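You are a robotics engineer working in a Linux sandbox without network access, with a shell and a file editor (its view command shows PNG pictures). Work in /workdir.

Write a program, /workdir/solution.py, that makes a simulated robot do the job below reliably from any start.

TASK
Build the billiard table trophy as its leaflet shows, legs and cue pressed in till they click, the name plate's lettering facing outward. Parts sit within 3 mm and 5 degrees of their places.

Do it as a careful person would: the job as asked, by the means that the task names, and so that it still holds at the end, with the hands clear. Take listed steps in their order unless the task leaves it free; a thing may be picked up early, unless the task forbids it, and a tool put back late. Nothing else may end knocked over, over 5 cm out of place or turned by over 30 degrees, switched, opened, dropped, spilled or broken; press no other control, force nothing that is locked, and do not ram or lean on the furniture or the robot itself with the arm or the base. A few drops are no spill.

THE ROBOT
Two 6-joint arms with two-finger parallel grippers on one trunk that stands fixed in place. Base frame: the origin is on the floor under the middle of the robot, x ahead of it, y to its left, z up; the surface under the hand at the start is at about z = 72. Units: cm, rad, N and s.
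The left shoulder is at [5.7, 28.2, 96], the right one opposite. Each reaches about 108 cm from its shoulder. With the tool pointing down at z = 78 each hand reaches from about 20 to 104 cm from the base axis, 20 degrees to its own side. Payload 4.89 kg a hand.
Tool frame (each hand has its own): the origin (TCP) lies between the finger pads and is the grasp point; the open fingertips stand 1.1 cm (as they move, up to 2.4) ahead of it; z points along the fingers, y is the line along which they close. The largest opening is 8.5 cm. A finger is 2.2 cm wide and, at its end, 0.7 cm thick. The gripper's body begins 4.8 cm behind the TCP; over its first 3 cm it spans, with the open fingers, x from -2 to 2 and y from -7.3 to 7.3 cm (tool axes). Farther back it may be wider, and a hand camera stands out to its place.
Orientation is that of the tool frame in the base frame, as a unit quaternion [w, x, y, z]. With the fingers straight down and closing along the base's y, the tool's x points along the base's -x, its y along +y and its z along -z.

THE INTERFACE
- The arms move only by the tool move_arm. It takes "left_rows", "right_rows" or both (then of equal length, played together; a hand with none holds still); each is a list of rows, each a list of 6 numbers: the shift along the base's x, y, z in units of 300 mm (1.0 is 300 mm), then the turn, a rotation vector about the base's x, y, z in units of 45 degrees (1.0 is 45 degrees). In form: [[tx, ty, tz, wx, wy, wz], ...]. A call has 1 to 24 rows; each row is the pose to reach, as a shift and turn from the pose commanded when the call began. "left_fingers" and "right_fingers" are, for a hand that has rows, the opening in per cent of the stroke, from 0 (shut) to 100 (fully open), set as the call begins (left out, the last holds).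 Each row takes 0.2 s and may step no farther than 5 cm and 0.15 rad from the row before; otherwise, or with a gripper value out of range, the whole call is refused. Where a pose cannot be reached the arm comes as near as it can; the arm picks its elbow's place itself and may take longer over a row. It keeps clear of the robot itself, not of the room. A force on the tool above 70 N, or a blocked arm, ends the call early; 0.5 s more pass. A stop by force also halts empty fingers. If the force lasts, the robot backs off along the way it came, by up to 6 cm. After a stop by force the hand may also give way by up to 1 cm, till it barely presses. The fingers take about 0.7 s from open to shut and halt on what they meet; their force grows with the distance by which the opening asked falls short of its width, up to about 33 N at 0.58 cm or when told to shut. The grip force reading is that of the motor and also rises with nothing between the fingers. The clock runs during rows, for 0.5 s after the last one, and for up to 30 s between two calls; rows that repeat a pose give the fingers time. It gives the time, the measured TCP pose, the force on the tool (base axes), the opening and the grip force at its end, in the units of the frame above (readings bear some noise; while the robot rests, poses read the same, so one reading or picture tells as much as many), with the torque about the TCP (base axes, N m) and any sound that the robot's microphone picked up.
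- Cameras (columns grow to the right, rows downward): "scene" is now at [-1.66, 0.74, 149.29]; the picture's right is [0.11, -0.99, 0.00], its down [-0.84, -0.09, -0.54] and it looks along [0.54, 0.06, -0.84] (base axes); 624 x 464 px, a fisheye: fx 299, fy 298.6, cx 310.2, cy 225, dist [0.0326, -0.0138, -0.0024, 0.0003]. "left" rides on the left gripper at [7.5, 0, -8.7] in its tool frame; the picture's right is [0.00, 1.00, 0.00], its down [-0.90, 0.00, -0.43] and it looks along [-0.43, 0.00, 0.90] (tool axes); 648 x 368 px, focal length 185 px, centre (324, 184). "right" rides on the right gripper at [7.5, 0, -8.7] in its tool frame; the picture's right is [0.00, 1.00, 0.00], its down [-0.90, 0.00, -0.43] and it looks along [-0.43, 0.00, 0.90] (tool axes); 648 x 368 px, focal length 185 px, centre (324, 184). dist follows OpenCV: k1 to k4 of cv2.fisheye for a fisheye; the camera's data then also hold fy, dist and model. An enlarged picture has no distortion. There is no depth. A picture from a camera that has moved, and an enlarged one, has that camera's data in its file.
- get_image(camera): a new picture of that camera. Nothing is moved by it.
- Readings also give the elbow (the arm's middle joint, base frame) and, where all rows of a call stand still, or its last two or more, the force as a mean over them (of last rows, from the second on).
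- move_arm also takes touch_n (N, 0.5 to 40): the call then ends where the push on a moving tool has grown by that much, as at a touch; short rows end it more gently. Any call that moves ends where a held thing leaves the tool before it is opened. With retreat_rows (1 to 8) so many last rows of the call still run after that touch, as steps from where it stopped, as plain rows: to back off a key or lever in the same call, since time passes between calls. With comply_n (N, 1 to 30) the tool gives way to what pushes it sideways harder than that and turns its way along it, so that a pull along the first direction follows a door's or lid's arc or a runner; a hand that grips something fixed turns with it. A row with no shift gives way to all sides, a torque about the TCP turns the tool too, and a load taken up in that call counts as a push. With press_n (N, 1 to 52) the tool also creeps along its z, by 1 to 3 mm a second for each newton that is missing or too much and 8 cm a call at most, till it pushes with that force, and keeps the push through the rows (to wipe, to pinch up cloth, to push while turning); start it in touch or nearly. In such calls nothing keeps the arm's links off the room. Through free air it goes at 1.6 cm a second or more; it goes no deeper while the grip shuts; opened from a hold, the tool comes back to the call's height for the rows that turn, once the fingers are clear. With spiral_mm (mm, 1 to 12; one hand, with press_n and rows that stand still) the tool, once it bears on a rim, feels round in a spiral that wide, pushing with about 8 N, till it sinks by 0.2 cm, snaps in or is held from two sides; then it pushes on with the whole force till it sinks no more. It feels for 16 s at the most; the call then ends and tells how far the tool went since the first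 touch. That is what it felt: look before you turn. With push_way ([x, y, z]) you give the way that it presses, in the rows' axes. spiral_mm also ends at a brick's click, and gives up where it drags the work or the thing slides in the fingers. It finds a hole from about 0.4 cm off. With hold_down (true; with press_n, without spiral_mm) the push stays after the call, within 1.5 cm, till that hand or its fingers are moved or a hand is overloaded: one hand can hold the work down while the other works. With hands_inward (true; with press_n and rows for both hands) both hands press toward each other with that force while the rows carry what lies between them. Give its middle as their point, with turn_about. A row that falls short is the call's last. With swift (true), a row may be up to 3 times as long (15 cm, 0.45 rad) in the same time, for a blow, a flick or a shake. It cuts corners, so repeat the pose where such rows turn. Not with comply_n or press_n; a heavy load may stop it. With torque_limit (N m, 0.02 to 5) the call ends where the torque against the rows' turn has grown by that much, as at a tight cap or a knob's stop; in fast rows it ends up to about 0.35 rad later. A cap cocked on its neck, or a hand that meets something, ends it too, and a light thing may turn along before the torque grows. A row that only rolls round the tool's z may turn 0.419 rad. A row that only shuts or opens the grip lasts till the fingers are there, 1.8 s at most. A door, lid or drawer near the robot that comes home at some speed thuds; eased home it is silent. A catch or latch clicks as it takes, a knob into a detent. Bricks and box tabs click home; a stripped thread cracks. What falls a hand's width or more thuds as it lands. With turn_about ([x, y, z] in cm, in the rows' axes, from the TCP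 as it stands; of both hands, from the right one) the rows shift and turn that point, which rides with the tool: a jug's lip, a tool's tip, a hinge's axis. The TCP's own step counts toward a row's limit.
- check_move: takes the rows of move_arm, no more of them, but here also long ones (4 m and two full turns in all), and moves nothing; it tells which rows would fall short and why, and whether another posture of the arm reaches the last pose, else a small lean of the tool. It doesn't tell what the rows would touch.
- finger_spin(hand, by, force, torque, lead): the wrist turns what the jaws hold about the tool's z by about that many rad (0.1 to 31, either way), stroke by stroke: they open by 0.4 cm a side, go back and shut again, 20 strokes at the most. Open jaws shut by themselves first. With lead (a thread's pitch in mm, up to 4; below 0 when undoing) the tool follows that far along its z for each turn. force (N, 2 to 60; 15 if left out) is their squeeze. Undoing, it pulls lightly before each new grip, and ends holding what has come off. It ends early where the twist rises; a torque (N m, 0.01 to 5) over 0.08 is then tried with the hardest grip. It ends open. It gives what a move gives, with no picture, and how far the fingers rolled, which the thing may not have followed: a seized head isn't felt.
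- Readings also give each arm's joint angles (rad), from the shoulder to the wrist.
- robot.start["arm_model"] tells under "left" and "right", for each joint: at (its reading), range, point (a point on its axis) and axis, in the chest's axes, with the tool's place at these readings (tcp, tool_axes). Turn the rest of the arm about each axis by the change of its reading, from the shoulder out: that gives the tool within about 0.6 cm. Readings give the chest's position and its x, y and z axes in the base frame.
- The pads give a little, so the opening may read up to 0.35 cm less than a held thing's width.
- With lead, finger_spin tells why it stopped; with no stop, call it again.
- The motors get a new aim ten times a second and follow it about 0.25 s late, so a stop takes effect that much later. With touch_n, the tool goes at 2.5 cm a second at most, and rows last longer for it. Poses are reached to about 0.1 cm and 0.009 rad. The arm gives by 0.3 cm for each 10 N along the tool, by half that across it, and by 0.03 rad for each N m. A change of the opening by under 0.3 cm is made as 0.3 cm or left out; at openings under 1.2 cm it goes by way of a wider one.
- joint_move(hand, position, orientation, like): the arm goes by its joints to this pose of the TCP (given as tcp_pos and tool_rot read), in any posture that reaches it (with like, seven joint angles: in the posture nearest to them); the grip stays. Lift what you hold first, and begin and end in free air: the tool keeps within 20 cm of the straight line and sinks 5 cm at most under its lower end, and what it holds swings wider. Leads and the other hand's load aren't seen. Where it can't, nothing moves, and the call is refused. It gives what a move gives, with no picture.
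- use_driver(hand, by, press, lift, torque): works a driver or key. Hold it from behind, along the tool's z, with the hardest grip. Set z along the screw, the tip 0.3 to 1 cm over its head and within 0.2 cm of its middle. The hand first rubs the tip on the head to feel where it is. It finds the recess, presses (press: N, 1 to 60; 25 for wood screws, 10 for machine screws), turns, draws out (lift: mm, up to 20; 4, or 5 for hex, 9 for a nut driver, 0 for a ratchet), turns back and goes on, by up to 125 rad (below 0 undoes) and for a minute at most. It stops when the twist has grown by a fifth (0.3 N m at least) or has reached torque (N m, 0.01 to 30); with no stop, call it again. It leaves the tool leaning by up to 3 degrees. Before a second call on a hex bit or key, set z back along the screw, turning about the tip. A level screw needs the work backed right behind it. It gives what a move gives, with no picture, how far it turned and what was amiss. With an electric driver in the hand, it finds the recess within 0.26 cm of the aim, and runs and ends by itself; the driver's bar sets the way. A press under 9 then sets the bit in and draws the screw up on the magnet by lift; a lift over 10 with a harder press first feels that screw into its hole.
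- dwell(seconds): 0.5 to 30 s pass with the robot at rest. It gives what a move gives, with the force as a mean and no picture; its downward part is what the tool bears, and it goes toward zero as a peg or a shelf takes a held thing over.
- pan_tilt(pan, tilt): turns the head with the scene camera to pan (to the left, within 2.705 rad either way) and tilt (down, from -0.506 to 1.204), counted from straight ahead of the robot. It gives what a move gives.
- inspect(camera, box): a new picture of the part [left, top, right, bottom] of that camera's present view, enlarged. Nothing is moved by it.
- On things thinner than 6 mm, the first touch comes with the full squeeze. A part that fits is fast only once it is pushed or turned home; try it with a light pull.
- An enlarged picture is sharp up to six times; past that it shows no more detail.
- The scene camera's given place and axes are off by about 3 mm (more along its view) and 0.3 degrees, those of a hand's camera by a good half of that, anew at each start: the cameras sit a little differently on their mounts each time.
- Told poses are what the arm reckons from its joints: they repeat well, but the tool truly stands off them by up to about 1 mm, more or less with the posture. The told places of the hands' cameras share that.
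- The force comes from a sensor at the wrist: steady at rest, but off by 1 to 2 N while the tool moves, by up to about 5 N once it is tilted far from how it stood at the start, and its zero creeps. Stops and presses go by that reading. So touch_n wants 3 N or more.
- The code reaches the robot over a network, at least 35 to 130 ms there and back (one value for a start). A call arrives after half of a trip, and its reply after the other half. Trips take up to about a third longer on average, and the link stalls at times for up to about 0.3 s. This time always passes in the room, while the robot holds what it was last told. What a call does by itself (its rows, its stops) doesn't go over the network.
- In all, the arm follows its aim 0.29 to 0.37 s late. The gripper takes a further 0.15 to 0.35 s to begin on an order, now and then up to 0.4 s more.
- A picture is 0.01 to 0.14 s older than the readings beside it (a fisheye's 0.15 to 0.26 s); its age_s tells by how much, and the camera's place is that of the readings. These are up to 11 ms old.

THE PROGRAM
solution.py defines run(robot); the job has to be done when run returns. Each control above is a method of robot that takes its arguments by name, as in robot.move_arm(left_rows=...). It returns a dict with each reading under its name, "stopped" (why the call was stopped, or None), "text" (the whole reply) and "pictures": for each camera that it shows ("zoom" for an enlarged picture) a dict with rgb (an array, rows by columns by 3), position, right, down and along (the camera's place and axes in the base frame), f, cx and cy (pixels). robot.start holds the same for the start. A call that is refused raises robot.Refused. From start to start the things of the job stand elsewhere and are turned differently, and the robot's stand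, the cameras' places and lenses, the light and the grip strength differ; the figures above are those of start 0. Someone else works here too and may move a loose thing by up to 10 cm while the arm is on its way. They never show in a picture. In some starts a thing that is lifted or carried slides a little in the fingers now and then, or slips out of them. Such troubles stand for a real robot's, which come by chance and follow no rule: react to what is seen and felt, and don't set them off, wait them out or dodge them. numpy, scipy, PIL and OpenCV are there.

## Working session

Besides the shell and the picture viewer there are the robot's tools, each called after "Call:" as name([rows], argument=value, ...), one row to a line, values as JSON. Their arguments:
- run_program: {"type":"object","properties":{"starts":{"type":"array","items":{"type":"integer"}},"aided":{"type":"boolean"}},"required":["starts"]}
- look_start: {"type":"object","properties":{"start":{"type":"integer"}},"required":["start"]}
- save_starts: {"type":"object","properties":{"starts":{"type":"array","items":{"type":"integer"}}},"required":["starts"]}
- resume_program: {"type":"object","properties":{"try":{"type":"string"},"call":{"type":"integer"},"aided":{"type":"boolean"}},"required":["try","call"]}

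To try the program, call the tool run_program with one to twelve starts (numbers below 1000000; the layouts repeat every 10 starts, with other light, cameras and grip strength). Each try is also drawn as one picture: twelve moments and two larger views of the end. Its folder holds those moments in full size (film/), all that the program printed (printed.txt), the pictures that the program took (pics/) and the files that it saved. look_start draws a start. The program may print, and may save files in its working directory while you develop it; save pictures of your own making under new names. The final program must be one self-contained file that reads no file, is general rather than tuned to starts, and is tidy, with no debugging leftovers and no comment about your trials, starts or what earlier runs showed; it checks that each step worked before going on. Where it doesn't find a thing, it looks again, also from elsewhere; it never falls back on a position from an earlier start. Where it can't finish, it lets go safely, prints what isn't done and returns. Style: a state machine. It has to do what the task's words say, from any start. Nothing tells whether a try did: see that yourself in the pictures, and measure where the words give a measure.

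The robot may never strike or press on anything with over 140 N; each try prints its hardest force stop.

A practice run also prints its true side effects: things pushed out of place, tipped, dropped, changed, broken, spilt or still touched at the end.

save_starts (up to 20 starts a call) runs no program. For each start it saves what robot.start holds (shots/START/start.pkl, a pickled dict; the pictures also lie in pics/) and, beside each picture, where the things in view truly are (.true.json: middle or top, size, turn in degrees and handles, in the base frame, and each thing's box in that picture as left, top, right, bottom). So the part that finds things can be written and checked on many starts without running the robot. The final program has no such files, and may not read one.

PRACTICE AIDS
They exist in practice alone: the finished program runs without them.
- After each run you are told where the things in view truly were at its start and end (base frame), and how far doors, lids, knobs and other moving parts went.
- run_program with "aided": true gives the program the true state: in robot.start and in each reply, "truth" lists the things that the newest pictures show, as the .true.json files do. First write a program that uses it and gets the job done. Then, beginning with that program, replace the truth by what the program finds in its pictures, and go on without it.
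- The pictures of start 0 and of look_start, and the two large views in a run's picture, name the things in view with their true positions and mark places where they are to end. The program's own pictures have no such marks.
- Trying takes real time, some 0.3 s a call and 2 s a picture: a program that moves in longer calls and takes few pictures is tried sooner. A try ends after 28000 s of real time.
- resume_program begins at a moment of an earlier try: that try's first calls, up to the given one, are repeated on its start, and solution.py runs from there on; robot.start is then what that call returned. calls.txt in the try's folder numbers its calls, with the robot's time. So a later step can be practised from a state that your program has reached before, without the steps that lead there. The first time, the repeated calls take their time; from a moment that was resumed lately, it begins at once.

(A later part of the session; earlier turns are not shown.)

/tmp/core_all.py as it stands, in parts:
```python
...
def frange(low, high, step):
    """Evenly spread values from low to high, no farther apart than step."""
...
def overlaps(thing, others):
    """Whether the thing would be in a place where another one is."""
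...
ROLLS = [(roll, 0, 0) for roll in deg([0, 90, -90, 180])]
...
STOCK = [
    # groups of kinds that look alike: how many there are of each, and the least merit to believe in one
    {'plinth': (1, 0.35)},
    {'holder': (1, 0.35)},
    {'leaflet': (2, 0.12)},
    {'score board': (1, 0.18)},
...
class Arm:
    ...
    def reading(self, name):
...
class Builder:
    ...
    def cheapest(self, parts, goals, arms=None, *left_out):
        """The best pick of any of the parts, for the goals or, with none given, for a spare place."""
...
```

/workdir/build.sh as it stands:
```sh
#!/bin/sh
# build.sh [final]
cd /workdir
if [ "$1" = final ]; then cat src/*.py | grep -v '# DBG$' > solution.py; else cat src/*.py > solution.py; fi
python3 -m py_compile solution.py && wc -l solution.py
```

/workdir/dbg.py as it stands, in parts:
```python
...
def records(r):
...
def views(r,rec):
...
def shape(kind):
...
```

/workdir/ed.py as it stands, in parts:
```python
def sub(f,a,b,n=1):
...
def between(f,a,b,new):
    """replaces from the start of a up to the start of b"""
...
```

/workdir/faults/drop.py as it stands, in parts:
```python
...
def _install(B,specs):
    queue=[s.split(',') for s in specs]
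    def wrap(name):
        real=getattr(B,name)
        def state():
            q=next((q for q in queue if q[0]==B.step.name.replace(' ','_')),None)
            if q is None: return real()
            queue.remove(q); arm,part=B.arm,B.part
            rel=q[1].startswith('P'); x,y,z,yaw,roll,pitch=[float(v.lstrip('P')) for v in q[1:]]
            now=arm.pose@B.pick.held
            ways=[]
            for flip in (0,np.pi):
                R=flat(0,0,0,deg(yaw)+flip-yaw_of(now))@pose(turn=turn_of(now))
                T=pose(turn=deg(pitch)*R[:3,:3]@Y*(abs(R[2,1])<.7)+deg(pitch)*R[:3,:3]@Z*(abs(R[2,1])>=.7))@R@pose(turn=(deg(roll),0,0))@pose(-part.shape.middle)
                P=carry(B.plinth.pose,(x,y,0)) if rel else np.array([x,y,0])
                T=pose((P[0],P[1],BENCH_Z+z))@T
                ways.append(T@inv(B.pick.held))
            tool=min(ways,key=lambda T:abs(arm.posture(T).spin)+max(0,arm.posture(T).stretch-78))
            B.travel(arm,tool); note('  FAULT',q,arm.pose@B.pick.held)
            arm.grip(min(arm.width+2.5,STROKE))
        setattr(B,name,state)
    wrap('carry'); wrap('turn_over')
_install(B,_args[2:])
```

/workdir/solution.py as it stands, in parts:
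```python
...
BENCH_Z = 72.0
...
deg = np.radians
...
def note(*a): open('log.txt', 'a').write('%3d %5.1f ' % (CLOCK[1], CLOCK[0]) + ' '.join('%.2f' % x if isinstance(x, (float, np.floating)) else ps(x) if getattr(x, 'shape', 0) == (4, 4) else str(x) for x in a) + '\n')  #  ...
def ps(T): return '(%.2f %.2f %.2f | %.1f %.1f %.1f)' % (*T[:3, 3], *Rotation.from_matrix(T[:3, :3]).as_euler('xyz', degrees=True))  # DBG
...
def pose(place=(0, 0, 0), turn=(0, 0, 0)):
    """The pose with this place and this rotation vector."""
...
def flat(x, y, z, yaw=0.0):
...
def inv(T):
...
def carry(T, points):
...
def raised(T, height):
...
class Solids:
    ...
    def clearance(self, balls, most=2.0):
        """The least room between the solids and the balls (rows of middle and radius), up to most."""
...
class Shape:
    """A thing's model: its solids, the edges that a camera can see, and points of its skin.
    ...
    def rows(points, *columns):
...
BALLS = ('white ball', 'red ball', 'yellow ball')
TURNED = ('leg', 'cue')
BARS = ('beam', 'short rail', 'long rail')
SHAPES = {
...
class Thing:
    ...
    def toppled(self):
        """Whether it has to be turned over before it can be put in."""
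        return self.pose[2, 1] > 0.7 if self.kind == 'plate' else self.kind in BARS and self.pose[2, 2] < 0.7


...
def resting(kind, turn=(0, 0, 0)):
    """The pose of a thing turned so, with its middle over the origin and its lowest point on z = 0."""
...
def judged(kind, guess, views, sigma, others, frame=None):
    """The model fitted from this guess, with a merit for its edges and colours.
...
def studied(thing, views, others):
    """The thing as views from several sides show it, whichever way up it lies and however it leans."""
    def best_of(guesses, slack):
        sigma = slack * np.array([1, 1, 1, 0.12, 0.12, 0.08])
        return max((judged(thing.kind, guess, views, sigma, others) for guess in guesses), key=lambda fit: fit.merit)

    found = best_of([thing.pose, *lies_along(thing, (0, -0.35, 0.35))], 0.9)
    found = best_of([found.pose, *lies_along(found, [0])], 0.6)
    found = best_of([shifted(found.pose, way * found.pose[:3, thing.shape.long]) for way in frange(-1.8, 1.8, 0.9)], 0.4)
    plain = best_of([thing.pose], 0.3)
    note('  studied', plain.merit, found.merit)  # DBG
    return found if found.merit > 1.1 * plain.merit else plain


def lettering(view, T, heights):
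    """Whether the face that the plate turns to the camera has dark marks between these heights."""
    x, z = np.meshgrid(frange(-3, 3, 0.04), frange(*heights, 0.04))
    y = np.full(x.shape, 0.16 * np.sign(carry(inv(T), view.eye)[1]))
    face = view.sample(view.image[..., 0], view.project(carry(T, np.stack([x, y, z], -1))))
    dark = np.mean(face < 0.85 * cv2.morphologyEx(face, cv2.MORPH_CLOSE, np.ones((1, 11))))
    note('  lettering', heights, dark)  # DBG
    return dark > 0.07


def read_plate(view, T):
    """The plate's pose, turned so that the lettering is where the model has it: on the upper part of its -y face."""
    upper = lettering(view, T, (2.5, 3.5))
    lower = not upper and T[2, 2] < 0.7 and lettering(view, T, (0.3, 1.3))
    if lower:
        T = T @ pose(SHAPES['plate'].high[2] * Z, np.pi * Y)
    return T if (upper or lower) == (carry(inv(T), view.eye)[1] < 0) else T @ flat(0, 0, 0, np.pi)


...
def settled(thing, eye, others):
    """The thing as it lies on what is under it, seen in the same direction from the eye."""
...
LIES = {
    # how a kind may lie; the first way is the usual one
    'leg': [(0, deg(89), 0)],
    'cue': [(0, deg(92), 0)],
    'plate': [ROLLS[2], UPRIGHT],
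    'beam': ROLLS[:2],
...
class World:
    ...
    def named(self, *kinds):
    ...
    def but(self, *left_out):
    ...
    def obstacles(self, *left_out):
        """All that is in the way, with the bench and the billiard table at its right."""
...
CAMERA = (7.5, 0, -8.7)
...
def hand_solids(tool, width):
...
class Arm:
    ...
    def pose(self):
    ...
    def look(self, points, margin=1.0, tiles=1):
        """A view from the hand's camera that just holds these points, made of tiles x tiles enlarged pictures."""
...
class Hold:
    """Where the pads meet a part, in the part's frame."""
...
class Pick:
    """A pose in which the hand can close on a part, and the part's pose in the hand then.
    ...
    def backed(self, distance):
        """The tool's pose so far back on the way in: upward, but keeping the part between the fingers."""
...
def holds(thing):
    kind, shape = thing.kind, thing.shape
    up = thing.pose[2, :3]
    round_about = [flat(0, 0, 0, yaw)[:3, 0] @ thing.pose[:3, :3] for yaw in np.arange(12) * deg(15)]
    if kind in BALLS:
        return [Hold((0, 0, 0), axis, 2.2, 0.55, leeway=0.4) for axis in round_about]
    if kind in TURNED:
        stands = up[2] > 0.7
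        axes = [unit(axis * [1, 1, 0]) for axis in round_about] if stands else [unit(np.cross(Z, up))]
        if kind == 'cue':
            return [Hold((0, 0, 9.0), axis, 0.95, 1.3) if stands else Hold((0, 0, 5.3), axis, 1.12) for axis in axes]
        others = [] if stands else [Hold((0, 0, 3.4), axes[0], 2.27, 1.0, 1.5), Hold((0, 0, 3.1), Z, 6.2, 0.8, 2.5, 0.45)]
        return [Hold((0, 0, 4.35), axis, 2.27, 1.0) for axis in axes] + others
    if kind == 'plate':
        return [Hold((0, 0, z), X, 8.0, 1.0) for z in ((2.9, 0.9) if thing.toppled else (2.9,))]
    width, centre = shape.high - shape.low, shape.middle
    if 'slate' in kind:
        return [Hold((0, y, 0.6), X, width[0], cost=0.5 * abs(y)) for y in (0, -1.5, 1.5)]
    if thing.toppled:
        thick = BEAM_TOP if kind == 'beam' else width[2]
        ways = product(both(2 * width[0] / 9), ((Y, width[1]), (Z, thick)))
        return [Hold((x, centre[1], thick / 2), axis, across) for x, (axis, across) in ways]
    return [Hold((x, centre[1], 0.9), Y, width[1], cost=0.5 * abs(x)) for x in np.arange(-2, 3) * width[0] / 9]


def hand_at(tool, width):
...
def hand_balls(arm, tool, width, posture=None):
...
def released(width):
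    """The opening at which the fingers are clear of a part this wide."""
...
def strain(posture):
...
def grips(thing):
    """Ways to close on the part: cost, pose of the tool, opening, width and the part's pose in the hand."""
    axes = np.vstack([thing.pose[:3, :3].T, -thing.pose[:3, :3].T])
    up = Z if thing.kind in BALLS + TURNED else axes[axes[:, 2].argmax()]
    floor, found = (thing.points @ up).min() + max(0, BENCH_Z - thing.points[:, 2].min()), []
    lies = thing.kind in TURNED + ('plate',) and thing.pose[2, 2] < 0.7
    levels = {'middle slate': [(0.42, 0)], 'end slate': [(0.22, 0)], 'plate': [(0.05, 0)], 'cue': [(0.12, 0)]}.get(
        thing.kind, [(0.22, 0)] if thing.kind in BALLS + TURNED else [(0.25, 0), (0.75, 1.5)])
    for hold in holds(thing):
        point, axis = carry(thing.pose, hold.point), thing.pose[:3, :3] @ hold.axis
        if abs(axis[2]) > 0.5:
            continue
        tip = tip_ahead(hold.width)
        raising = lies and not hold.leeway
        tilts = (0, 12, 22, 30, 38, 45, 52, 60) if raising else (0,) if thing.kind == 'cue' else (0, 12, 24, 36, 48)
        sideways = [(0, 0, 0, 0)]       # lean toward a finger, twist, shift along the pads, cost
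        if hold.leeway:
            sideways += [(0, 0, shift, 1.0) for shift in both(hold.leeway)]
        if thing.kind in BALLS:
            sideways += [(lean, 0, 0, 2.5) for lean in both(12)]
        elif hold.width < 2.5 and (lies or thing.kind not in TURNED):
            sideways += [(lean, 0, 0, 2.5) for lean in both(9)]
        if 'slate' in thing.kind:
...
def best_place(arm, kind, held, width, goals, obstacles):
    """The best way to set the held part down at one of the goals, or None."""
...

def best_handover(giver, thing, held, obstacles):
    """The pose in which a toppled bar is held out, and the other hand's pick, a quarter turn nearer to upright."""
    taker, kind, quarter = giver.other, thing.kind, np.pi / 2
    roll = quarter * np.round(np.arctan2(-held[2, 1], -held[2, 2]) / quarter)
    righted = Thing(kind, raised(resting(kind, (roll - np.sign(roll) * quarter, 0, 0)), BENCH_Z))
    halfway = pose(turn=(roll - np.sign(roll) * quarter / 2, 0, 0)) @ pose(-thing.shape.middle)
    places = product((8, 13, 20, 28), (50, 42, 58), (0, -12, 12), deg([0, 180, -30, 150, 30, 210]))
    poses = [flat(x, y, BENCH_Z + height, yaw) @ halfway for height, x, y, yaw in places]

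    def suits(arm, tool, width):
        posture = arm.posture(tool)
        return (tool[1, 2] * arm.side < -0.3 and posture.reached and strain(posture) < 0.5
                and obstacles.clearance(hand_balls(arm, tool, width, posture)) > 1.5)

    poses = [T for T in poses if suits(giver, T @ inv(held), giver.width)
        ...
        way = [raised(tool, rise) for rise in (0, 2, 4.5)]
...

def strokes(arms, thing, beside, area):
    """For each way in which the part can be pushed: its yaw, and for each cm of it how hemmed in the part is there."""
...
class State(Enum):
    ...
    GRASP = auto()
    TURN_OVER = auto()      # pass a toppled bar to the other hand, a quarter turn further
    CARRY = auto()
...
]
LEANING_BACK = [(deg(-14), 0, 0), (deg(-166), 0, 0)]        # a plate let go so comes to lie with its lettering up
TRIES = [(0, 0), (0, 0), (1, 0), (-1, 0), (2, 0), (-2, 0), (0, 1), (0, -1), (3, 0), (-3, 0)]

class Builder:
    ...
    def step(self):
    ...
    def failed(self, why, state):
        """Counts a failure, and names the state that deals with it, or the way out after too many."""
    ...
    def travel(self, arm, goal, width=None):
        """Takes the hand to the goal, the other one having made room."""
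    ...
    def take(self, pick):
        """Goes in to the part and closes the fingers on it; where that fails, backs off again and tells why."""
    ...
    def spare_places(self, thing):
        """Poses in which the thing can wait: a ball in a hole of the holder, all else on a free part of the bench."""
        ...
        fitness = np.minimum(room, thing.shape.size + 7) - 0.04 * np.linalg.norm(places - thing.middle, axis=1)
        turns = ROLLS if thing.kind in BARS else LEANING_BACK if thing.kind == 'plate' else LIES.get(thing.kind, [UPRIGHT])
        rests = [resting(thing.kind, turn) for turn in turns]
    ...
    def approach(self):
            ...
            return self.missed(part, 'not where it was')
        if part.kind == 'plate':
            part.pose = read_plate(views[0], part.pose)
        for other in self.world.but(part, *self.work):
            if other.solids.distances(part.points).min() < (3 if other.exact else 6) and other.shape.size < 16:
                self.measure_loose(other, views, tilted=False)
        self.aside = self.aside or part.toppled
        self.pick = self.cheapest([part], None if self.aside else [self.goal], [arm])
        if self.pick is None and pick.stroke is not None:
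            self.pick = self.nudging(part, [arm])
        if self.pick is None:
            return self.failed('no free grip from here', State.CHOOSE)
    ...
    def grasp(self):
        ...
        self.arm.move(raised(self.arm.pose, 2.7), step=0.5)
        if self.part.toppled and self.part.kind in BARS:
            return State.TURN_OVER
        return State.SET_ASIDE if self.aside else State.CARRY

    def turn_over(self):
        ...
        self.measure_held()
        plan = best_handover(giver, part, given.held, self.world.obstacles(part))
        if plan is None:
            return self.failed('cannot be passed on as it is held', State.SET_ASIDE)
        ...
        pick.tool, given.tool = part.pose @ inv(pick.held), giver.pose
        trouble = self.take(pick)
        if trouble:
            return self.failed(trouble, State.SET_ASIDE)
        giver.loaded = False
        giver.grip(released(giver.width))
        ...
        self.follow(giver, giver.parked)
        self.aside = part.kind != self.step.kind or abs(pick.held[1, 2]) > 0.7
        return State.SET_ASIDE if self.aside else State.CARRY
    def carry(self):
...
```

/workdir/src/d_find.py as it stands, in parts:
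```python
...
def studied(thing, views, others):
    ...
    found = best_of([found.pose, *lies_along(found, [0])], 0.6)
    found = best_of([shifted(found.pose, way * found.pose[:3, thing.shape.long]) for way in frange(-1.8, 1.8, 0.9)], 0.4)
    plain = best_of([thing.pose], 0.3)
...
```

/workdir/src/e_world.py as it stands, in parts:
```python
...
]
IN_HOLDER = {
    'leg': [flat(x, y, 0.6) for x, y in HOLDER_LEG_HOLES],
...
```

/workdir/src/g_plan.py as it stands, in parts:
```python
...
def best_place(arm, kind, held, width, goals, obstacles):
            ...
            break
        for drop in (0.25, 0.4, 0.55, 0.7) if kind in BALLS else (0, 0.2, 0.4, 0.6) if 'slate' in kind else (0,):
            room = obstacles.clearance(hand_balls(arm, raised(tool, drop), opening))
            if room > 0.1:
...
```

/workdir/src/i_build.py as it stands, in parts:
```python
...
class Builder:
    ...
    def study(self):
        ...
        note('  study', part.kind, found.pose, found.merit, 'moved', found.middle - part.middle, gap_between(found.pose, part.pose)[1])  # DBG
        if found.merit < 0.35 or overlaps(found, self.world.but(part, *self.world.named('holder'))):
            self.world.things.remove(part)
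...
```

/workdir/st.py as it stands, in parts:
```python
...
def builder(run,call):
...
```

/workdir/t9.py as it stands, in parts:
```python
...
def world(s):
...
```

```bash
cd /workdir; awk '/FAULT \[.name/{p=1} p' runs/024_start30/log.txt | grep -v "== CHOOSE" | cut -c1-175 | head -120
```

```text
758 1314.1   FAULT ['name_plate', '46', '-4', '6', '30', '55', '0'] (46.79 -5.36 76.91 | 55.2 0.5 -150.1)
759 1315.5 !! it moved in the fingers
759 1315.5 == RECOVER 
761 1318.9 !! slipped out of the fingers
761 1318.9 == SEARCH 
761 1318.9   vantage [45.99 -4.02 72.  ] right (47.74 -3.04 86.00 | -180.0 0.0 -150.5)
772 1329.0   found plate (47.09 -4.75 72.03 | -89.9 0.0 49.6) 0.88
772 1329.0 == STUDY 
776 1338.3   studied 0.85 0.86
776 1338.3   study plate (47.06 -4.75 71.87 | -86.0 1.0 49.8) 0.85 moved [-0.03 -0.01 -0.03] 0.07
776 1338.3   pick right plate (44.03 -2.14 74.10 | 178.7 -41.0 -39.3) cost 0.98
776 1338.3 == APPROACH 
780 1349.1   near plate (47.02 -4.78 71.86 | -86.1 1.3 49.5) merit 0.84 moved [-0.03 -0.02 -0.01] free 0.78 [ 0.03 -0.02 -0.07]
780 1349.1   lettering (2.5, 3.5) 0.00
780 1349.1   lettering (0.3, 1.3) 0.00
780 1349.1   pick (43.98 -2.12 74.12 | -178.3 41.1 140.6) cost 2.70 open 8.53 None
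780 1349.1 == GRASP 
785 1362.1   there 0.80 1.00 [-0.01 -0.02  0.12]
786 1364.4   down (-0.18 0.18 -0.30 | -0.2 -0.2 0.6) width 0.00 8.00 20.80 [0.1, 3.0, 10.3]
787 1366.8   short (-0.18 0.15 -0.30 | -0.1 -0.3 0.5)
788 1369.0 !! no grip
788 1369.0 == STUDY 
792 1378.0   studied 0.04 0.93
792 1378.0   study plate (46.41 -7.84 72.05 | -89.4 0.4 63.1) 0.93 moved [-0.86 -3.44  0.08] 3.14
792 1378.0   pick right plate (42.94 -6.06 73.83 | 179.4 -44.4 -26.5) cost 0.90
792 1378.0 == APPROACH 
796 1389.3   near plate (46.40 -7.81 71.94 | -89.3 0.4 63.2) merit 0.85 moved [-0.01  0.03 -0.11] free 0.89 [ 0.02  0.01 -0.  ]
796 1389.3   lettering (2.5, 3.5) 0.00
796 1389.3   lettering (0.3, 1.3) 0.00
796 1389.3   pick (42.82 -5.99 73.83 | -179.4 44.3 153.6) cost 1.12 open 8.53 None
796 1389.3 == GRASP 
803 1404.5   there 0.85 1.00 [ 0.07 -0.08  0.15]
804 1406.9   down (-0.34 -0.01 -0.48 | 0.0 -0.4 0.3) width 0.00 8.00 20.70 [-5.3, -3.8, 19.4]
805 1409.1   short (-0.30 -0.02 -0.46 | 0.1 -0.4 0.2)
806 1411.3 !! no grip
806 1411.3 == STUDY 
810 1420.1   studied 0.02 0.84
810 1420.1   study plate (42.81 -10.33 72.26 | -90.9 1.6 -103.2) 0.84 moved [-0.06 -3.8   0.26] 3.14
810 1420.1   pick right plate (46.58 -11.26 73.85 | 177.8 -45.9 168.4) cost 0.80
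810 1420.1 == APPROACH 
813 1426.1   near plate (42.86 -10.37 72.12 | -91.0 1.5 -103.2) merit 0.90 moved [ 0.05 -0.03 -0.14] free 0.92 [-0.01 -0.   -0.08]
813 1426.1   lettering (2.5, 3.5) 0.00
813 1426.1   lettering (0.3, 1.3) 0.00
813 1426.1   pick (42.67 -10.37 73.93 | 177.9 44.0 165.3) cost 1.04 open 8.53 None
813 1426.1 == GRASP 
817 1435.0   there 0.83 1.00 [0.01 0.02 0.06]
818 1437.4   down (-0.29 -0.14 -0.43 | 0.1 -0.6 -0.2) width 0.00 8.00 21.30 [-4.8, -6.5, 19.0]
819 1439.8   short (-0.26 -0.12 -0.42 | 0.2 -0.7 -0.3)
820 1442.0 !! no grip
820 1442.0 == STUDY 
824 1450.2   studied 0.03 0.74
824 1450.2   study plate (48.79 -8.84 72.33 | -95.1 -1.8 63.4) 0.74 moved [2.41 2.81 0.07] 3.03
824 1450.2   pick right plate (44.99 -6.99 73.84 | -177.3 -50.1 -28.7) cost 0.88
824 1450.2 == APPROACH 
827 1454.0   near plate (48.82 -8.76 72.16 | -95.1 -1.7 64.6) merit 0.80 moved [ 0.01  0.05 -0.17] free 0.80 [ 0.04 -0.01 -0.14]
827 1454.0   lettering (2.5, 3.5) 0.00
827 1454.0   lettering (0.3, 1.3) 0.00
827 1454.0   pick (47.23 -8.06 74.05 | -177.7 39.8 -24.0) cost 1.83 open 8.53 None
827 1454.0 == GRASP 
834 1466.6   there 0.68 1.00 [-0.53  0.26  0.1 ]
834 1466.6   short (0.01 -0.01 0.07 | 0.1 -0.1 -0.0)
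835 1469.1 !! it has been moved
835 1469.1 == STUDY 
839 1479.7   studied 0.89 0.89
839 1479.7   study plate (48.84 -8.78 72.14 | 92.7 0.0 -116.7) 0.89 moved [0.03 0.01 0.06] 0.06
839 1479.7   pick right plate (49.18 -8.95 73.93 | 180.0 -49.3 153.3) cost 1.25
839 1479.7 !! the plate has to be moved first
839 1479.7 == APPROACH 
843 1489.4   near plate (48.82 -8.79 72.13 | 92.6 -0.0 -116.1) merit 0.84 moved [-0.03 -0.03  0.  ] free 0.87 [ 0.    0.03 -0.09]
843 1489.4   lettering (2.5, 3.5) 0.00
843 1489.4   lettering (0.3, 1.3) 0.00
843 1489.4   pick (49.16 -8.96 73.92 | -179.9 -49.4 153.8) cost 1.25 open 8.53 None
843 1489.4 == GRASP 
847 1495.9   there 0.72 1.00 [-0.02  0.05 -0.07]
848 1498.5   down (0.22 0.00 -0.36 | -0.2 0.0 -0.0) width 0.00 8.00 20.70 [1.0, -2.0, 6.7]
849 1500.9   short (0.23 -0.01 -0.36 | -0.1 0.1 0.0)
850 1503.1 !! no grip
850 1503.1 == STUDY 
854 1511.8   studied 0.91 0.91
854 1511.8   study plate (47.88 -8.80 72.05 | 89.7 0.6 -116.6) 0.91 moved [-0.93  0.01  0.01] 0.05
854 1511.8   pick right plate (44.13 -6.94 73.79 | -179.1 -51.7 -27.3) cost 1.29
854 1511.8 !! the plate has to be moved first
854 1511.8 == APPROACH 
857 1515.9   near plate (47.85 -8.79 71.91 | 89.6 0.6 -116.0) merit 0.83 moved [-0.04 -0.01 -0.14] free 0.83 [-0.03  0.02  0.19]
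857 1515.9   lettering (2.5, 3.5) 0.00
857 1515.9   lettering (0.3, 1.3) 0.00
857 1515.9   pick (43.92 -6.90 73.80 | -179.0 -51.6 -26.8) cost 1.29 open 8.53 None
857 1515.9 == GRASP 
864 1526.0   there 0.83 1.00 [0.01 0.03 0.07]
865 1528.1   down (0.34 0.10 -0.36 | -0.3 0.4 0.1) width 0.00 8.00 21.40 [-5.3, -4.3, 16.0]
866 1530.5   short (0.33 0.08 -0.38 | -0.3 0.6 -0.0)
867 1532.7 !! no grip
867 1532.7 == STUDY 
872 1544.5   studied 0.03 0.37
872 1544.5   study plate (49.54 -8.11 72.10 | -103.4 -0.4 49.2) 0.37 moved [ 2.    1.06 -0.26] 3.11
872 1544.5   pick right plate (46.18 -5.22 73.65 | -179.4 -43.4 -41.2) cost 3.43
872 1544.5 == APPROACH 
876 1555.4   near plate (50.47 -6.94 72.20 | -103.3 -0.5 49.5) merit 0.76 moved [0.92 1.16 0.1 ] free 0.75 [0.01 0.01 0.04]
876 1555.4   lettering (2.5, 3.5) 0.00
876 1555.4   lettering (0.3, 1.3) 0.00
876 1555.4   pick (50.65 -7.13 74.78 | -179.5 31.7 -40.2) cost 1.65 open 8.53 None
876 1555.4 == GRASP 
883 1567.5   there 0.25 1.00 [ 0.09 -0.13  0.01]
883 1567.5   short (-0.02 -0.03 0.06 | -0.3 0.2 -0.3)
884 1570.1 !! it has been moved
884 1570.1 == STUDY 
888 1580.1   studied 0.81 0.81
888 1580.1   study plate (50.42 -7.03 72.23 | 102.2 -0.1 -130.8) 0.81 moved [-0.05 -0.08  0.07] 0.02
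888 1580.1   pick right plate (50.90 -7.44 74.72 | -179.8 -39.8 139.1) cost 1.90
888 1580.1 !! the plate has to be moved first
888 1580.1 == APPROACH 
891 1585.5   near plate (50.47 -6.95 72.48 | 101.9 -0.3 -130.6) merit 0.69 moved [0.05 0.08 0.26] free 0.88 [ 0.01 -0.02 -0.09]
891 1585.5   lettering (2.5, 3.5) 0.00
891 1585.5   lettering (0.3, 1.3) 0.00
891 1585.5   pick (50.76 -7.18 74.64 | -179.6 -40.1 139.1) cost 1.89 open 8.53 None
891 1585.5 == GRASP 
897 1594.4   there 0.77 1.00 [-0.   -0.02  0.  ]
898 1596.7   down (0.02 0.04 -0.14 | -0.4 -0.1 0.2) width 0.00 8.00 15.80 [-0.2, 0.1, 2.1]
899 1599.5   short (0.01 0.04 -0.13 | -0.3 -0.0 0.3)
900 1601.7 !! no grip
```

```bash
cd /workdir; cat > e10.py <<'E'
from ed import *
sub('b',"BARS = ('beam', 'short rail', 'long rail')","ONE_WAY_UP = ('beam', 'short rail', 'long rail', 'plate')")
sub('d',"return self.pose[2, 1] > 0.7 if self.kind == 'plate' else self.kind in BARS and self.pose[2, 2] < 0.7","return self.kind in ONE_WAY_UP and self.pose[2, 2] < 0.7")
sub('d',"T[2, 2] < 0.7 and lettering","T[2, 2] < 0.98 and lettering")
between('d',"    plain = best_of([thing.pose], 0.3)\n","def lettering(",'''    plain = best_of([thing.pose], 0.3)
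    note('  studied', plain.merit, found.merit)  # DBG
    found = found if found.merit > 1.1 * plain.merit else plain
    rested = judged(thing.kind, settled(found, views[0].eye, others).pose, views, [0.3, 0.3, 0.02, 0.003, 0.003, 0.03], others)
    note('  rested', rested.pose, rested.merit)  # DBG
    return rested if rested.merit > 0.9 * found.merit and thing.kind not in BALLS else found


''')
sub('g',"""    if kind == 'plate':
        return [Hold((0, 0, z), X, 8.0, 1.0) for z in ((2.9, 0.9) if thing.toppled else (2.9,))]
    width, centre = shape.high - shape.low, shape.middle
""","""    width, centre = shape.high - shape.low, shape.middle
    if kind == 'plate' and abs(up[2]) > 0.7:
        return [Hold(centre + np.sign(up[2]) * Z, X, 8.0, 1.0)]
    if kind == 'plate':
        return [Hold(centre + x * X, Z, width[2], cost=abs(x)) for x in (0, -1.2, 1.2)]
""")
sub('g',"    lies = thing.kind in TURNED + ('plate',) and thing.pose[2, 2] < 0.7\n","""    lies = thing.kind in TURNED and thing.pose[2, 2] < 0.7
    square = thing.kind == 'cue' or thing.kind == 'plate' and thing.toppled
""")
sub('g',"'plate': [(0.05, 0)]","'plate': [(-0.05, 0)]")
sub('g',"(0,) if thing.kind == 'cue' else","(0,) if square else")
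between('g',"def best_handover(giver","def strokes(",'''def best_handover(giver, thing, held, goals, obstacles):
    """The pose in which a toppled part is held out, and the other hand's pick, a quarter turn nearer to upright."""
    taker, kind, quarter = giver.other, thing.kind, np.pi / 2
    roll = quarter * np.round(np.arctan2(-held[2, 1], -held[2, 2]) / quarter)
    righted = Thing(kind, raised(resting(kind, (roll - np.sign(roll) * quarter, 0, 0)), BENCH_Z))
    halfway = pose(turn=(roll - np.sign(roll) * quarter / 2, 0, 0)) @ pose(-thing.shape.middle)
    places = product((8, 13, 20, 28), (50, 42, 58), (0, -12, 12), deg([0, 180, -30, 150, 30, 210]))
    poses = [flat(x, y, BENCH_Z + height, yaw) @ halfway for height, x, y, yaw in places]

    def suits(arm, tool, width):
        posture = arm.posture(tool)
        return (tool[1, 2] * arm.side < -0.3 and posture.reached and strain(posture) < 0.5
                and obstacles.clearance(hand_balls(arm, tool, width, posture)) > 1.5)

    poses = [T for T in poses if suits(giver, T @ inv(held), giver.width)
             and obstacles.clearance(Shape.rows(Thing(kind, T).points, [0]), 4) > 3]
    giving = hand_solids(halfway @ inv(held), released(giver.width))
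    for cost, tool, opening, width, taken in grips(righted):
        pick = Pick(taker, thing, halfway @ inv(taken), opening, width, taken, cost)
        sees_face = kind != 'plate' or righted.toppled or carry(inv(taken), CAMERA)[1] < 0
        if (np.allclose(tool @ taken, righted.pose) and sees_face
                and all(giving.clearance(hand_at(pick.backed(distance), opening)) > 0.4 for distance in (0, 2, 4.5))
                and (righted.toppled or best_place(taker, kind, taken, width, goals, obstacles))):
            for T in poses:
                if suits(taker, T @ inv(taken), opening):
                    return T @ inv(held), pick
    return None


''')
sub('i',"pass a toppled bar to","pass a toppled part to")
sub('i',"LEANING_BACK = [(deg(-14), 0, 0), (deg(-166), 0, 0)]        # a plate let go so comes to lie with its lettering up\n","")
sub('i',"ROLLS if thing.kind in BARS else LEANING_BACK if thing.kind == 'plate' else LIES","ROLLS if thing.kind in ONE_WAY_UP else LIES")
sub('i',"""        if self.part.toppled and self.part.kind in BARS:
            return State.TURN_OVER
        return State.SET_ASIDE if self.aside else State.CARRY
""","""        return State.TURN_OVER if self.part.toppled else State.SET_ASIDE if self.aside else State.CARRY
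""")
sub('i',"""        plan = best_handover(giver, part, given.held, self.world.obstacles(part))
""","""        wanted = part.kind == self.step.kind
        goals = [self.goal] * wanted + self.spare_places(part) * (part.kind != 'plate' or not wanted)
        plan = best_handover(giver, part, given.held, goals, self.world.obstacles(part))
""")
sub('i',"""        trouble = self.take(pick)
        if trouble:
            return self.failed(trouble, State.SET_ASIDE)
""","""        if part.kind == 'plate':
            self.travel(pick.arm, pick.backed(4.5), pick.opening)
            read = read_plate(pick.arm.look(part.points, 1.5), part.pose)
            if read[:3, 2] @ part.pose[:3, 2] < 0:
                given.held = inv(giver.pose) @ read
                return self.failed('its lettering is the other way up', State.TURN_OVER)
        trouble = self.take(pick)
        if trouble:
            return self.failed(trouble, State.SET_ASIDE)
""")
sub('i',"self.aside = part.kind != self.step.kind or abs","self.aside = not wanted or abs")
E
python e10.py; ./build.sh; grep -n "BARS\|LEANING" solution.py; cat t28.py; cat > t32.py <<'E'
"""recorded studies again"""
from dbg import *
import st,time
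C=st.C
C.note=lambda *a: print('   ',*[C.ps(x) if getattr(x,'shape',0)==(4,4) else round(x,2) if isinstance(x,float) else x for x in a])
R=records('024')
for call in (442,500,557,776,792,810,824,839,854,872,888):
    rec=[x for x in R if x['call']==call][0]; vs=views('024',rec)
    states=sorted(int(f.split('state')[-1][:-4]) for f in glob.glob('runs/024*/state*.pkl')); B=st.builder('024',max(s for s in states if s<call))
    part=min(B.world.named(rec['kind']),key=lambda t:np.linalg.norm(t.pose[:3,3]-rec['guess'][:3,3]))
    f=C.studied(C.Thing(rec['kind'],rec['guess']),vs,B.world.but(part)); print(call,rec['kind'],C.ps(f.pose),round(f.merit,2))
E
python t32.py
```

```text
2428 solution.py
import st,time,numpy as np
C=st.C; C.note=lambda *a:None
rng=np.random.default_rng(0)
for kind in C.BARS:
  for roll in C.ROLLS[1:2 if kind=='beam' else 4]:
    for k in range(2):
        B=st.builder('021_start21',324); B.failed=lambda why,state:state
        t=C.Thing(kind,C.flat(rng.uniform(42,52),rng.uniform(-15,15),72,rng.uniform(-3,3))@C.resting(kind,roll),0.8,1,True); B.world.things.append(t)
        t0=time.time(); p=B.cheapest([t],None); t1=time.time()
        if p is None: print(kind,roll,'no pick'); continue
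        p.arm.rig.reading=dict(p.arm.rig.reading); p.arm.rig.reading[p.arm.name+'_gripper_width']=p.width
        h=C.best_handover(p.arm,t,p.held,B.world.obstacles(t))
        print(kind,round(np.degrees(roll[0])),p.arm.name,C.ps(C.inv(p.held)),'%.1f'%p.cost,'%.1fs %.1fs'%(t1-t0,time.time()-t1), h and (C.ps(h[0]),C.ps(h[1].tool),C.ps(C.inv(h[1].held)),round(h[1].cost,1)))
      studied 0.16 0.52
      rested (60.74 15.18 77.02 | -18.9 37.3 175.7) 0.13
442 long rail (60.74 14.89 77.22 | 1.5 32.6 179.8) 0.52
      studied 0.88 0.88
      rested (43.27 6.86 71.94 | -0.1 -0.1 90.7) 0.86
500 long rail (43.27 6.86 71.94 | -0.1 -0.1 90.7) 0.86
      studied 0.68 0.68
      rested (44.57 -12.51 72.91 | 90.2 -0.0 -103.8) 0.67
557 long rail (44.57 -12.51 72.91 | 90.2 -0.0 -103.8) 0.67
      studied 0.85 0.86
      rested (47.05 -4.74 72.14 | -90.0 0.1 49.7) 0.79
776 plate (47.05 -4.74 72.14 | -90.0 0.1 49.7) 0.79
      studied 0.04 0.93
      rested (46.41 -7.83 72.12 | -89.9 0.0 63.2) 0.91
792 plate (46.41 -7.83 72.12 | -89.9 0.0 63.2) 0.91
      studied 0.02 0.84
      rested (42.82 -10.29 72.18 | -90.0 -0.1 -103.4) 0.83
810 plate (42.82 -10.29 72.18 | -90.0 -0.1 -103.4) 0.83
      studied 0.03 0.74
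      rested (48.84 -8.82 72.14 | -90.0 -0.1 64.0) 0.74
824 plate (48.84 -8.82 72.14 | -90.0 -0.1 64.0) 0.74
      studied 0.89 0.89
      rested (48.85 -8.78 72.11 | 90.0 0.0 -116.7) 0.85
839 plate (48.85 -8.78 72.11 | 90.0 0.0 -116.7) 0.85
      studied 0.91 0.91
      rested (47.88 -8.80 72.11 | 90.0 0.1 -116.6) 0.89
854 plate (47.88 -8.80 72.11 | 90.0 0.1 -116.6) 0.89
      studied 0.03 0.37
      rested (49.35 -8.34 72.14 | -90.0 0.0 49.7) 0.25
872 plate (49.54 -8.11 72.10 | -103.4 -0.4 49.2) 0.37
      studied 0.81 0.81
      rested (50.51 -6.93 72.15 | 90.0 -0.1 -131.0) 0.74
888 plate (50.51 -6.93 72.15 | 90.0 -0.1 -131.0) 0.74
```

```bash
cd /workdir; python dbg.py 024 442:long:0 442:long:1 445:long 455:long
```

```text
(no output)
```

View /tmp/m.png

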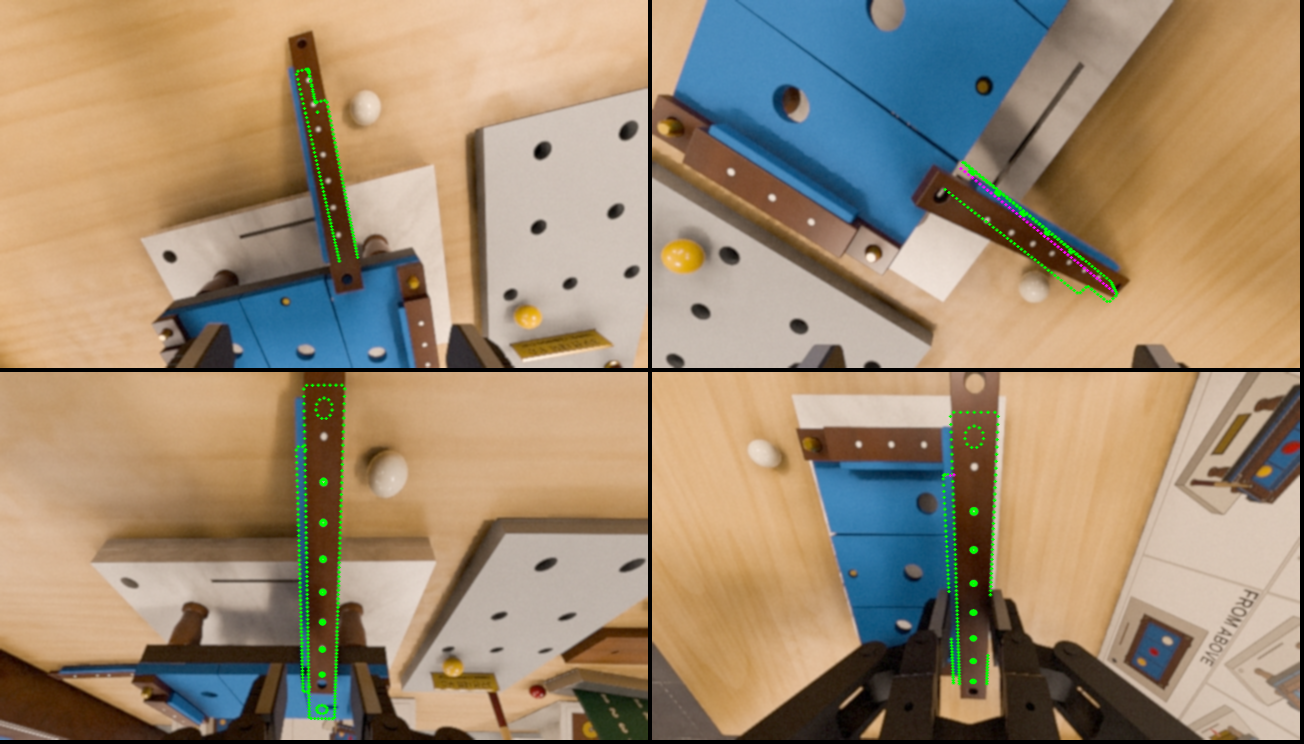

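```bash
cd /workdir; cat > e11.py <<'E'
from ed import *
sub('d',"frange(-1.8, 1.8, 0.9)","frange(-3.6, 3.6, 0.9)")
sub('e',"IN_HOLDER = {","LEAST_MERIT = {kind: least for group in STOCK for kind, (_, least) in group.items()}\nIN_HOLDER = {")
sub('i',"if found.merit < 0.35 or overlaps(","if found.merit < LEAST_MERIT[part.kind] - 0.05 or overlaps(")
E
python e11.py; ./build.sh; python t32.py | grep -v "^   " | head -3; cat > t28.py <<'E'
import st,time,numpy as np
C=st.C; C.note=lambda *a:None
rng=np.random.default_rng(0)
for run,call,kinds in (('024',749,['plate']),('021_start21',324,['beam','short rail','long rail'])):
 for kind in kinds:
  for roll in C.ROLLS[1:2 if kind=='beam' else 4]:
    for k in range(4 if kind=='plate' else 1):
        import glob
        states=sorted(int(f.split('state')[-1][:-4]) for f in glob.glob(f'runs/{run}*/state*.pkl'))
        B=st.builder(run,max(s for s in states if s<=call)); B.failed=lambda why,state:state
        if kind=='plate': B.world.things.remove(B.world.named('plate')[0])
        t=C.Thing(kind,C.flat(rng.uniform(42,52),rng.uniform(-15,15),72,rng.uniform(-3,3))@C.resting(kind,roll),0.8,1,True); B.world.things.append(t)
        t0=time.time(); p=B.cheapest([t],None); t1=time.time()
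        if p is None: print(kind,roll,'no pick'); continue
        p.arm.rig.reading=dict(p.arm.rig.reading); p.arm.rig.reading[p.arm.name+'_gripper_width']=p.width
        h=C.best_handover(p.arm,t,p.held,[B.goal] if kind=='plate' else B.spare_places(t),B.world.obstacles(t))
        print(kind,round(np.degrees(roll[0])),p.arm.name,C.ps(C.inv(p.held)),'%.1f'%p.cost,'%.1fs %.1fs'%(t1-t0,time.time()-t1), h and (C.ps(h[0]),C.ps(C.inv(h[1].held)),round(float(h[1].cost),1)))
E
python t28.py
```

```text
2429 solution.py
442 long rail (59.23 14.90 76.25 | 1.4 32.7 179.8) 0.84
500 long rail (43.27 6.86 71.94 | -0.1 -0.1 90.7) 0.86
557 long rail (44.57 -12.51 72.91 | 90.2 -0.0 -103.8) 0.67
plate (np.float64(1.5707963267948966), 0, 0) no pick
plate (np.float64(1.5707963267948966), 0, 0) no pick
plate (np.float64(1.5707963267948966), 0, 0) no pick
plate (np.float64(1.5707963267948966), 0, 0) no pick
plate (np.float64(-1.5707963267948966), 0, 0) no pick
plate (np.float64(-1.5707963267948966), 0, 0) no pick
plate (np.float64(-1.5707963267948966), 0, 0) no pick
plate (np.float64(-1.5707963267948966), 0, 0) no pick
plate 180 right (-0.00 0.00 0.58 | 0.0 0.0 -90.0) 0.5 0.0s 0.1s ('(50.00 -0.93 80.93 | 180.0 -45.0 90.0)', '(0.00 -2.09 1.89 | 90.0 0.0 180.0)', 0.0)
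plate 180 left (0.00 0.00 0.58 | 0.0 0.0 -90.0) 0.4 0.0s 0.1s ('(50.46 0.80 80.93 | -180.0 -45.0 -120.0)', '(0.00 -2.09 1.89 | 90.0 0.0 180.0)', 0.0)
plate 180 right (0.00 0.00 0.58 | 0.0 0.0 -90.0) 0.5 0.0s 0.1s ('(50.00 -0.93 80.93 | 180.0 -45.0 90.0)', '(0.00 -2.09 1.89 | 90.0 0.0 180.0)', 0.0)
plate 180 left (-0.00 0.00 0.58 | 0.0 0.0 -90.0) 0.5 0.0s 0.1s ('(50.46 0.80 80.93 | -180.0 -45.0 -120.0)', '(0.00 -2.09 1.89 | 90.0 0.0 180.0)', 0.0)
beam 90 left (3.99 1.80 0.80 | 90.0 0.0 0.0) 0.3 0.1s 0.1s ('(54.48 -0.22 80.49 | 135.0 0.0 -30.0)', '(0.00 0.00 2.69 | 180.0 0.0 180.0)', 0.0)
short rail 90 left (-2.35 1.92 0.70 | 90.0 0.0 0.0) 0.4 0.0s 0.1s ('(48.57 2.23 81.22 | 135.0 0.0 -30.0)', '(1.18 0.20 2.69 | 180.0 0.0 180.0)', 0.6)
short rail -90 right (2.35 -1.52 0.70 | 90.0 0.0 180.0) 0.4 0.0s 0.1s ('(52.35 -1.22 81.22 | 135.0 0.0 180.0)', '(-1.18 0.20 2.69 | 180.0 0.0 180.0)', 0.6)
short rail 180 right (-2.35 0.20 -1.29 | 0.0 0.0 180.0) 0.4 0.0s 0.1s ('(47.65 -1.40 81.40 | 135.0 0.0 180.0)', '(2.35 -1.52 0.70 | 90.0 0.0 180.0)', 0.0)
long rail 90 left (4.00 1.82 0.70 | -90.0 0.0 180.0) 0.3 0.0s 0.1s ('(54.00 1.14 81.14 | -135.0 0.0 -180.0)', '(0.00 0.20 2.68 | 180.0 0.0 180.0)', 0.0)
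long rail -90 left (-4.00 -1.42 0.70 | -90.0 0.0 0.0) 0.3 0.0s 0.1s ('(54.03 -1.01 81.14 | -135.0 0.0 150.0)', '(0.00 0.20 2.68 | 180.0 0.0 180.0)', 0.0)
long rail 180 right (4.00 0.20 -1.28 | 0.0 0.0 180.0) 0.3 0.0s 0.1s ('(54.00 -1.40 81.40 | 135.0 0.0 180.0)', '(-4.00 -1.42 0.70 | 90.0 0.0 180.0)', 0.0)
```

```bash
cd /workdir; cat > e12.py <<'E'
from ed import *
sub('g',"""        for drop in (0.25, 0.4, 0.55, 0.7) if kind in BALLS else (0, 0.2, 0.4, 0.6) if 'slate' in kind else (0,):
""","""        thin = 'slate' in kind or kind == 'plate' and variant[2, 2] < 0.7
        for drop in (0.25, 0.4, 0.55, 0.7) if kind in BALLS else (0, 0.2, 0.4, 0.6) if thin else (0,):
""")
E
python e12.py; ./build.sh; python t28.py | head -8; ls runs/024*/state*.pkl | tr '\n' ' ' | sed 's/runs.024_start30.state//g'; grep -n "CHOOSE name\|CHOOSE cue" runs/021_start30/log.txt
```

```text
2430 solution.py
plate 90 right (0.00 2.09 1.89 | 90.0 0.0 0.0) 0.8 0.1s 0.1s ('(50.00 -1.47 81.47 | 135.0 0.0 180.0)', '(0.00 0.00 3.20 | 180.0 0.0 -90.0)', 0.0)
plate 90 left (-0.00 2.09 1.89 | 90.0 0.0 0.0) 0.8 0.1s 0.1s ('(49.26 1.28 81.47 | 135.0 0.0 30.0)', '(0.00 0.00 3.20 | 180.0 0.0 -90.0)', 0.0)
plate 90 left (-0.00 2.09 1.89 | 90.0 0.0 0.0) 0.8 0.1s 0.1s ('(49.26 1.28 81.47 | 135.0 0.0 30.0)', '(0.00 0.00 3.20 | 180.0 0.0 -90.0)', 0.0)
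plate 90 left (0.00 2.09 1.89 | 90.0 0.0 0.0) 0.8 0.1s 0.1s ('(49.26 1.28 81.47 | 135.0 0.0 30.0)', '(0.00 0.00 3.20 | 180.0 0.0 -90.0)', 0.0)
plate -90 right (-0.00 -2.09 1.89 | 90.0 0.0 180.0) 0.7 0.1s 0.1s ('(50.00 -1.47 81.47 | 135.0 0.0 180.0)', '(0.00 0.00 3.20 | 180.0 0.0 -90.0)', 0.0)
plate -90 left (0.00 -2.09 1.89 | 90.0 0.0 180.0) 0.7 0.1s 0.1s ('(49.26 1.28 81.47 | 135.0 0.0 30.0)', '(0.00 0.00 3.20 | 180.0 0.0 -90.0)', 0.0)
plate -90 right (0.00 -2.09 1.89 | -90.0 0.0 0.0) 0.9 0.1s 0.1s ('(49.26 -1.28 81.47 | -135.0 0.0 -30.0)', '(0.00 0.00 3.20 | 180.0 0.0 -90.0)', 0.0)
plate -90 left (-0.00 -2.09 1.89 | 90.0 0.0 180.0) 0.8 0.1s 0.1s ('(49.26 1.28 81.47 | 135.0 0.0 30.0)', '(0.00 0.00 3.20 | 180.0 0.0 -90.0)', 0.0)
343.pkl 376.pkl 411.pkl 438.pkl 442.pkl 496.pkl 500.pkl 526.pkl 552.pkl 557.pkl 599.pkl 629.pkl 657.pkl 685.pkl 713.pkl 718.pkl 745.pkl 772.pkl 776.pkl 792.pkl 810.pkl 824.pkl 839.pkl 854.pkl 872.pkl 888.pkl 904.pkl 921.pkl 934.pkl 938.pkl 955.pkl 430:538 894.3 == CHOOSE cue
458:570 949.0 == CHOOSE name plate
```

```bash
cd /workdir; sed "s/wrap('carry'); wrap('turn_over')/wrap('carry')/" faults/drop.py > faults/drop2.py; echo "021_start30 570 9 drop2 name_plate,46,-4,6,30,55,0 name_plate,46,0,6,-20,-55,0 name_plate,P2,-13,7,0,50,0" > resume.txt
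```

```text
(no output)
```

Call:
resume_program(try="021_start30", call=570)

```text
start 30: the program ran to its end; ended at 1333 s after 211 calls; force stops 0; side effects: none; picture: runs/025_start30/film.png
truly, at the start (base frame, cm): marble trophy plinth middle [69.5, 10.7, 73.3], turned -89.0 degrees; pinned trophy beam middle [50.9, -12.8, 73.9], turned 172.0 degrees; end slate middle [85.8, 18.6, 72.4], turned -85.0 degrees; short cushion rail middle [89.7, -15.3, 72.7], turned -171.0 degrees; long cushion rail middle [83.2, -15.6, 72.7], turned -84.0 degrees; pinned trophy beam middle [51.3, -0.5, 73.9], turned 47.0 degrees; end slate middle [85.1, -0.7, 72.4], turned -91.0 degrees; short cushion rail middle [65.1, -10.2, 72.7], turned -162.0 degrees; long cushion rail middle [75.2, -16.2, 72.7], turned -108.0 degrees; middle slate middle [85.0, 9.7, 72.4], turned -90.0 degrees; white trophy ball middle [56.3, 18.4, 73.1], turned 32.0 degrees; red trophy ball middle [87.3, 47.1, 73.1], turned -170.0 degrees; yellow trophy ball middle [75.9, 29.5, 74.9], turned -114.0 degrees; brass name plate middle [79.8, 32.5, 74.3], turned -90.0 degrees; turned trophy leg middle [64.4, 42.7, 73.1], turned 62.0 degrees; turned trophy leg middle [49.3, 32.4, 73.1], turned 145.0 degrees
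truly, at the end (base frame, cm): marble trophy plinth middle [69.5, 10.7, 73.3], turned -89.0 degrees; pinned trophy beam middle [66.5, 10.6, 80.5], turned -89.0 degrees; end slate middle [70.8, 16.7, 80.6], turned 91.0 degrees; short cushion rail middle [71.1, 2.7, 81.8], turned -89.0 degrees; long cushion rail middle [66.7, 10.6, 81.8], turned 91.0 degrees; pinned trophy beam middle [75.3, 10.8, 80.5], turned 91.0 degrees; end slate middle [71.0, 4.7, 80.6], turned -89.0 degrees; short cushion rail middle [70.8, 18.7, 81.8], turned 91.0 degrees; long cushion rail middle [75.1, 10.8, 81.8], turned -89.0 degrees; middle slate middle [70.9, 10.7, 80.6], turned -88.0 degrees; white trophy ball middle [72.2, 15.7, 81.9], turned 120.0 degrees; red trophy ball middle [70.9, 10.7, 81.9], turned 41.0 degrees; yellow trophy ball middle [69.6, 5.6, 81.9], turned -17.0 degrees; brass name plate middle [63.1, 10.5, 75.1], turned -89.0 degrees; turned trophy leg middle [66.6, 4.0, 76.5], turned 169.0 degrees; turned trophy leg middle [75.2, 17.4, 76.5], turned 173.0 degrees
name plate: it moved in the fingers
name plate: slipped out of the fingers
name plate: the plate has to be moved first
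name plate: no grip
name plate: the plate has to be moved first
name plate: its lettering is the other way up
name plate: it moved in the fingers
name plate: slipped out of the fingers
name plate: the plate has to be moved first
name plate: it moved in the fingers
name plate: slipped out of the fingers
name plate: the plate has to be moved first
name plate: its lettering is the other way up
The trophy is built.
```

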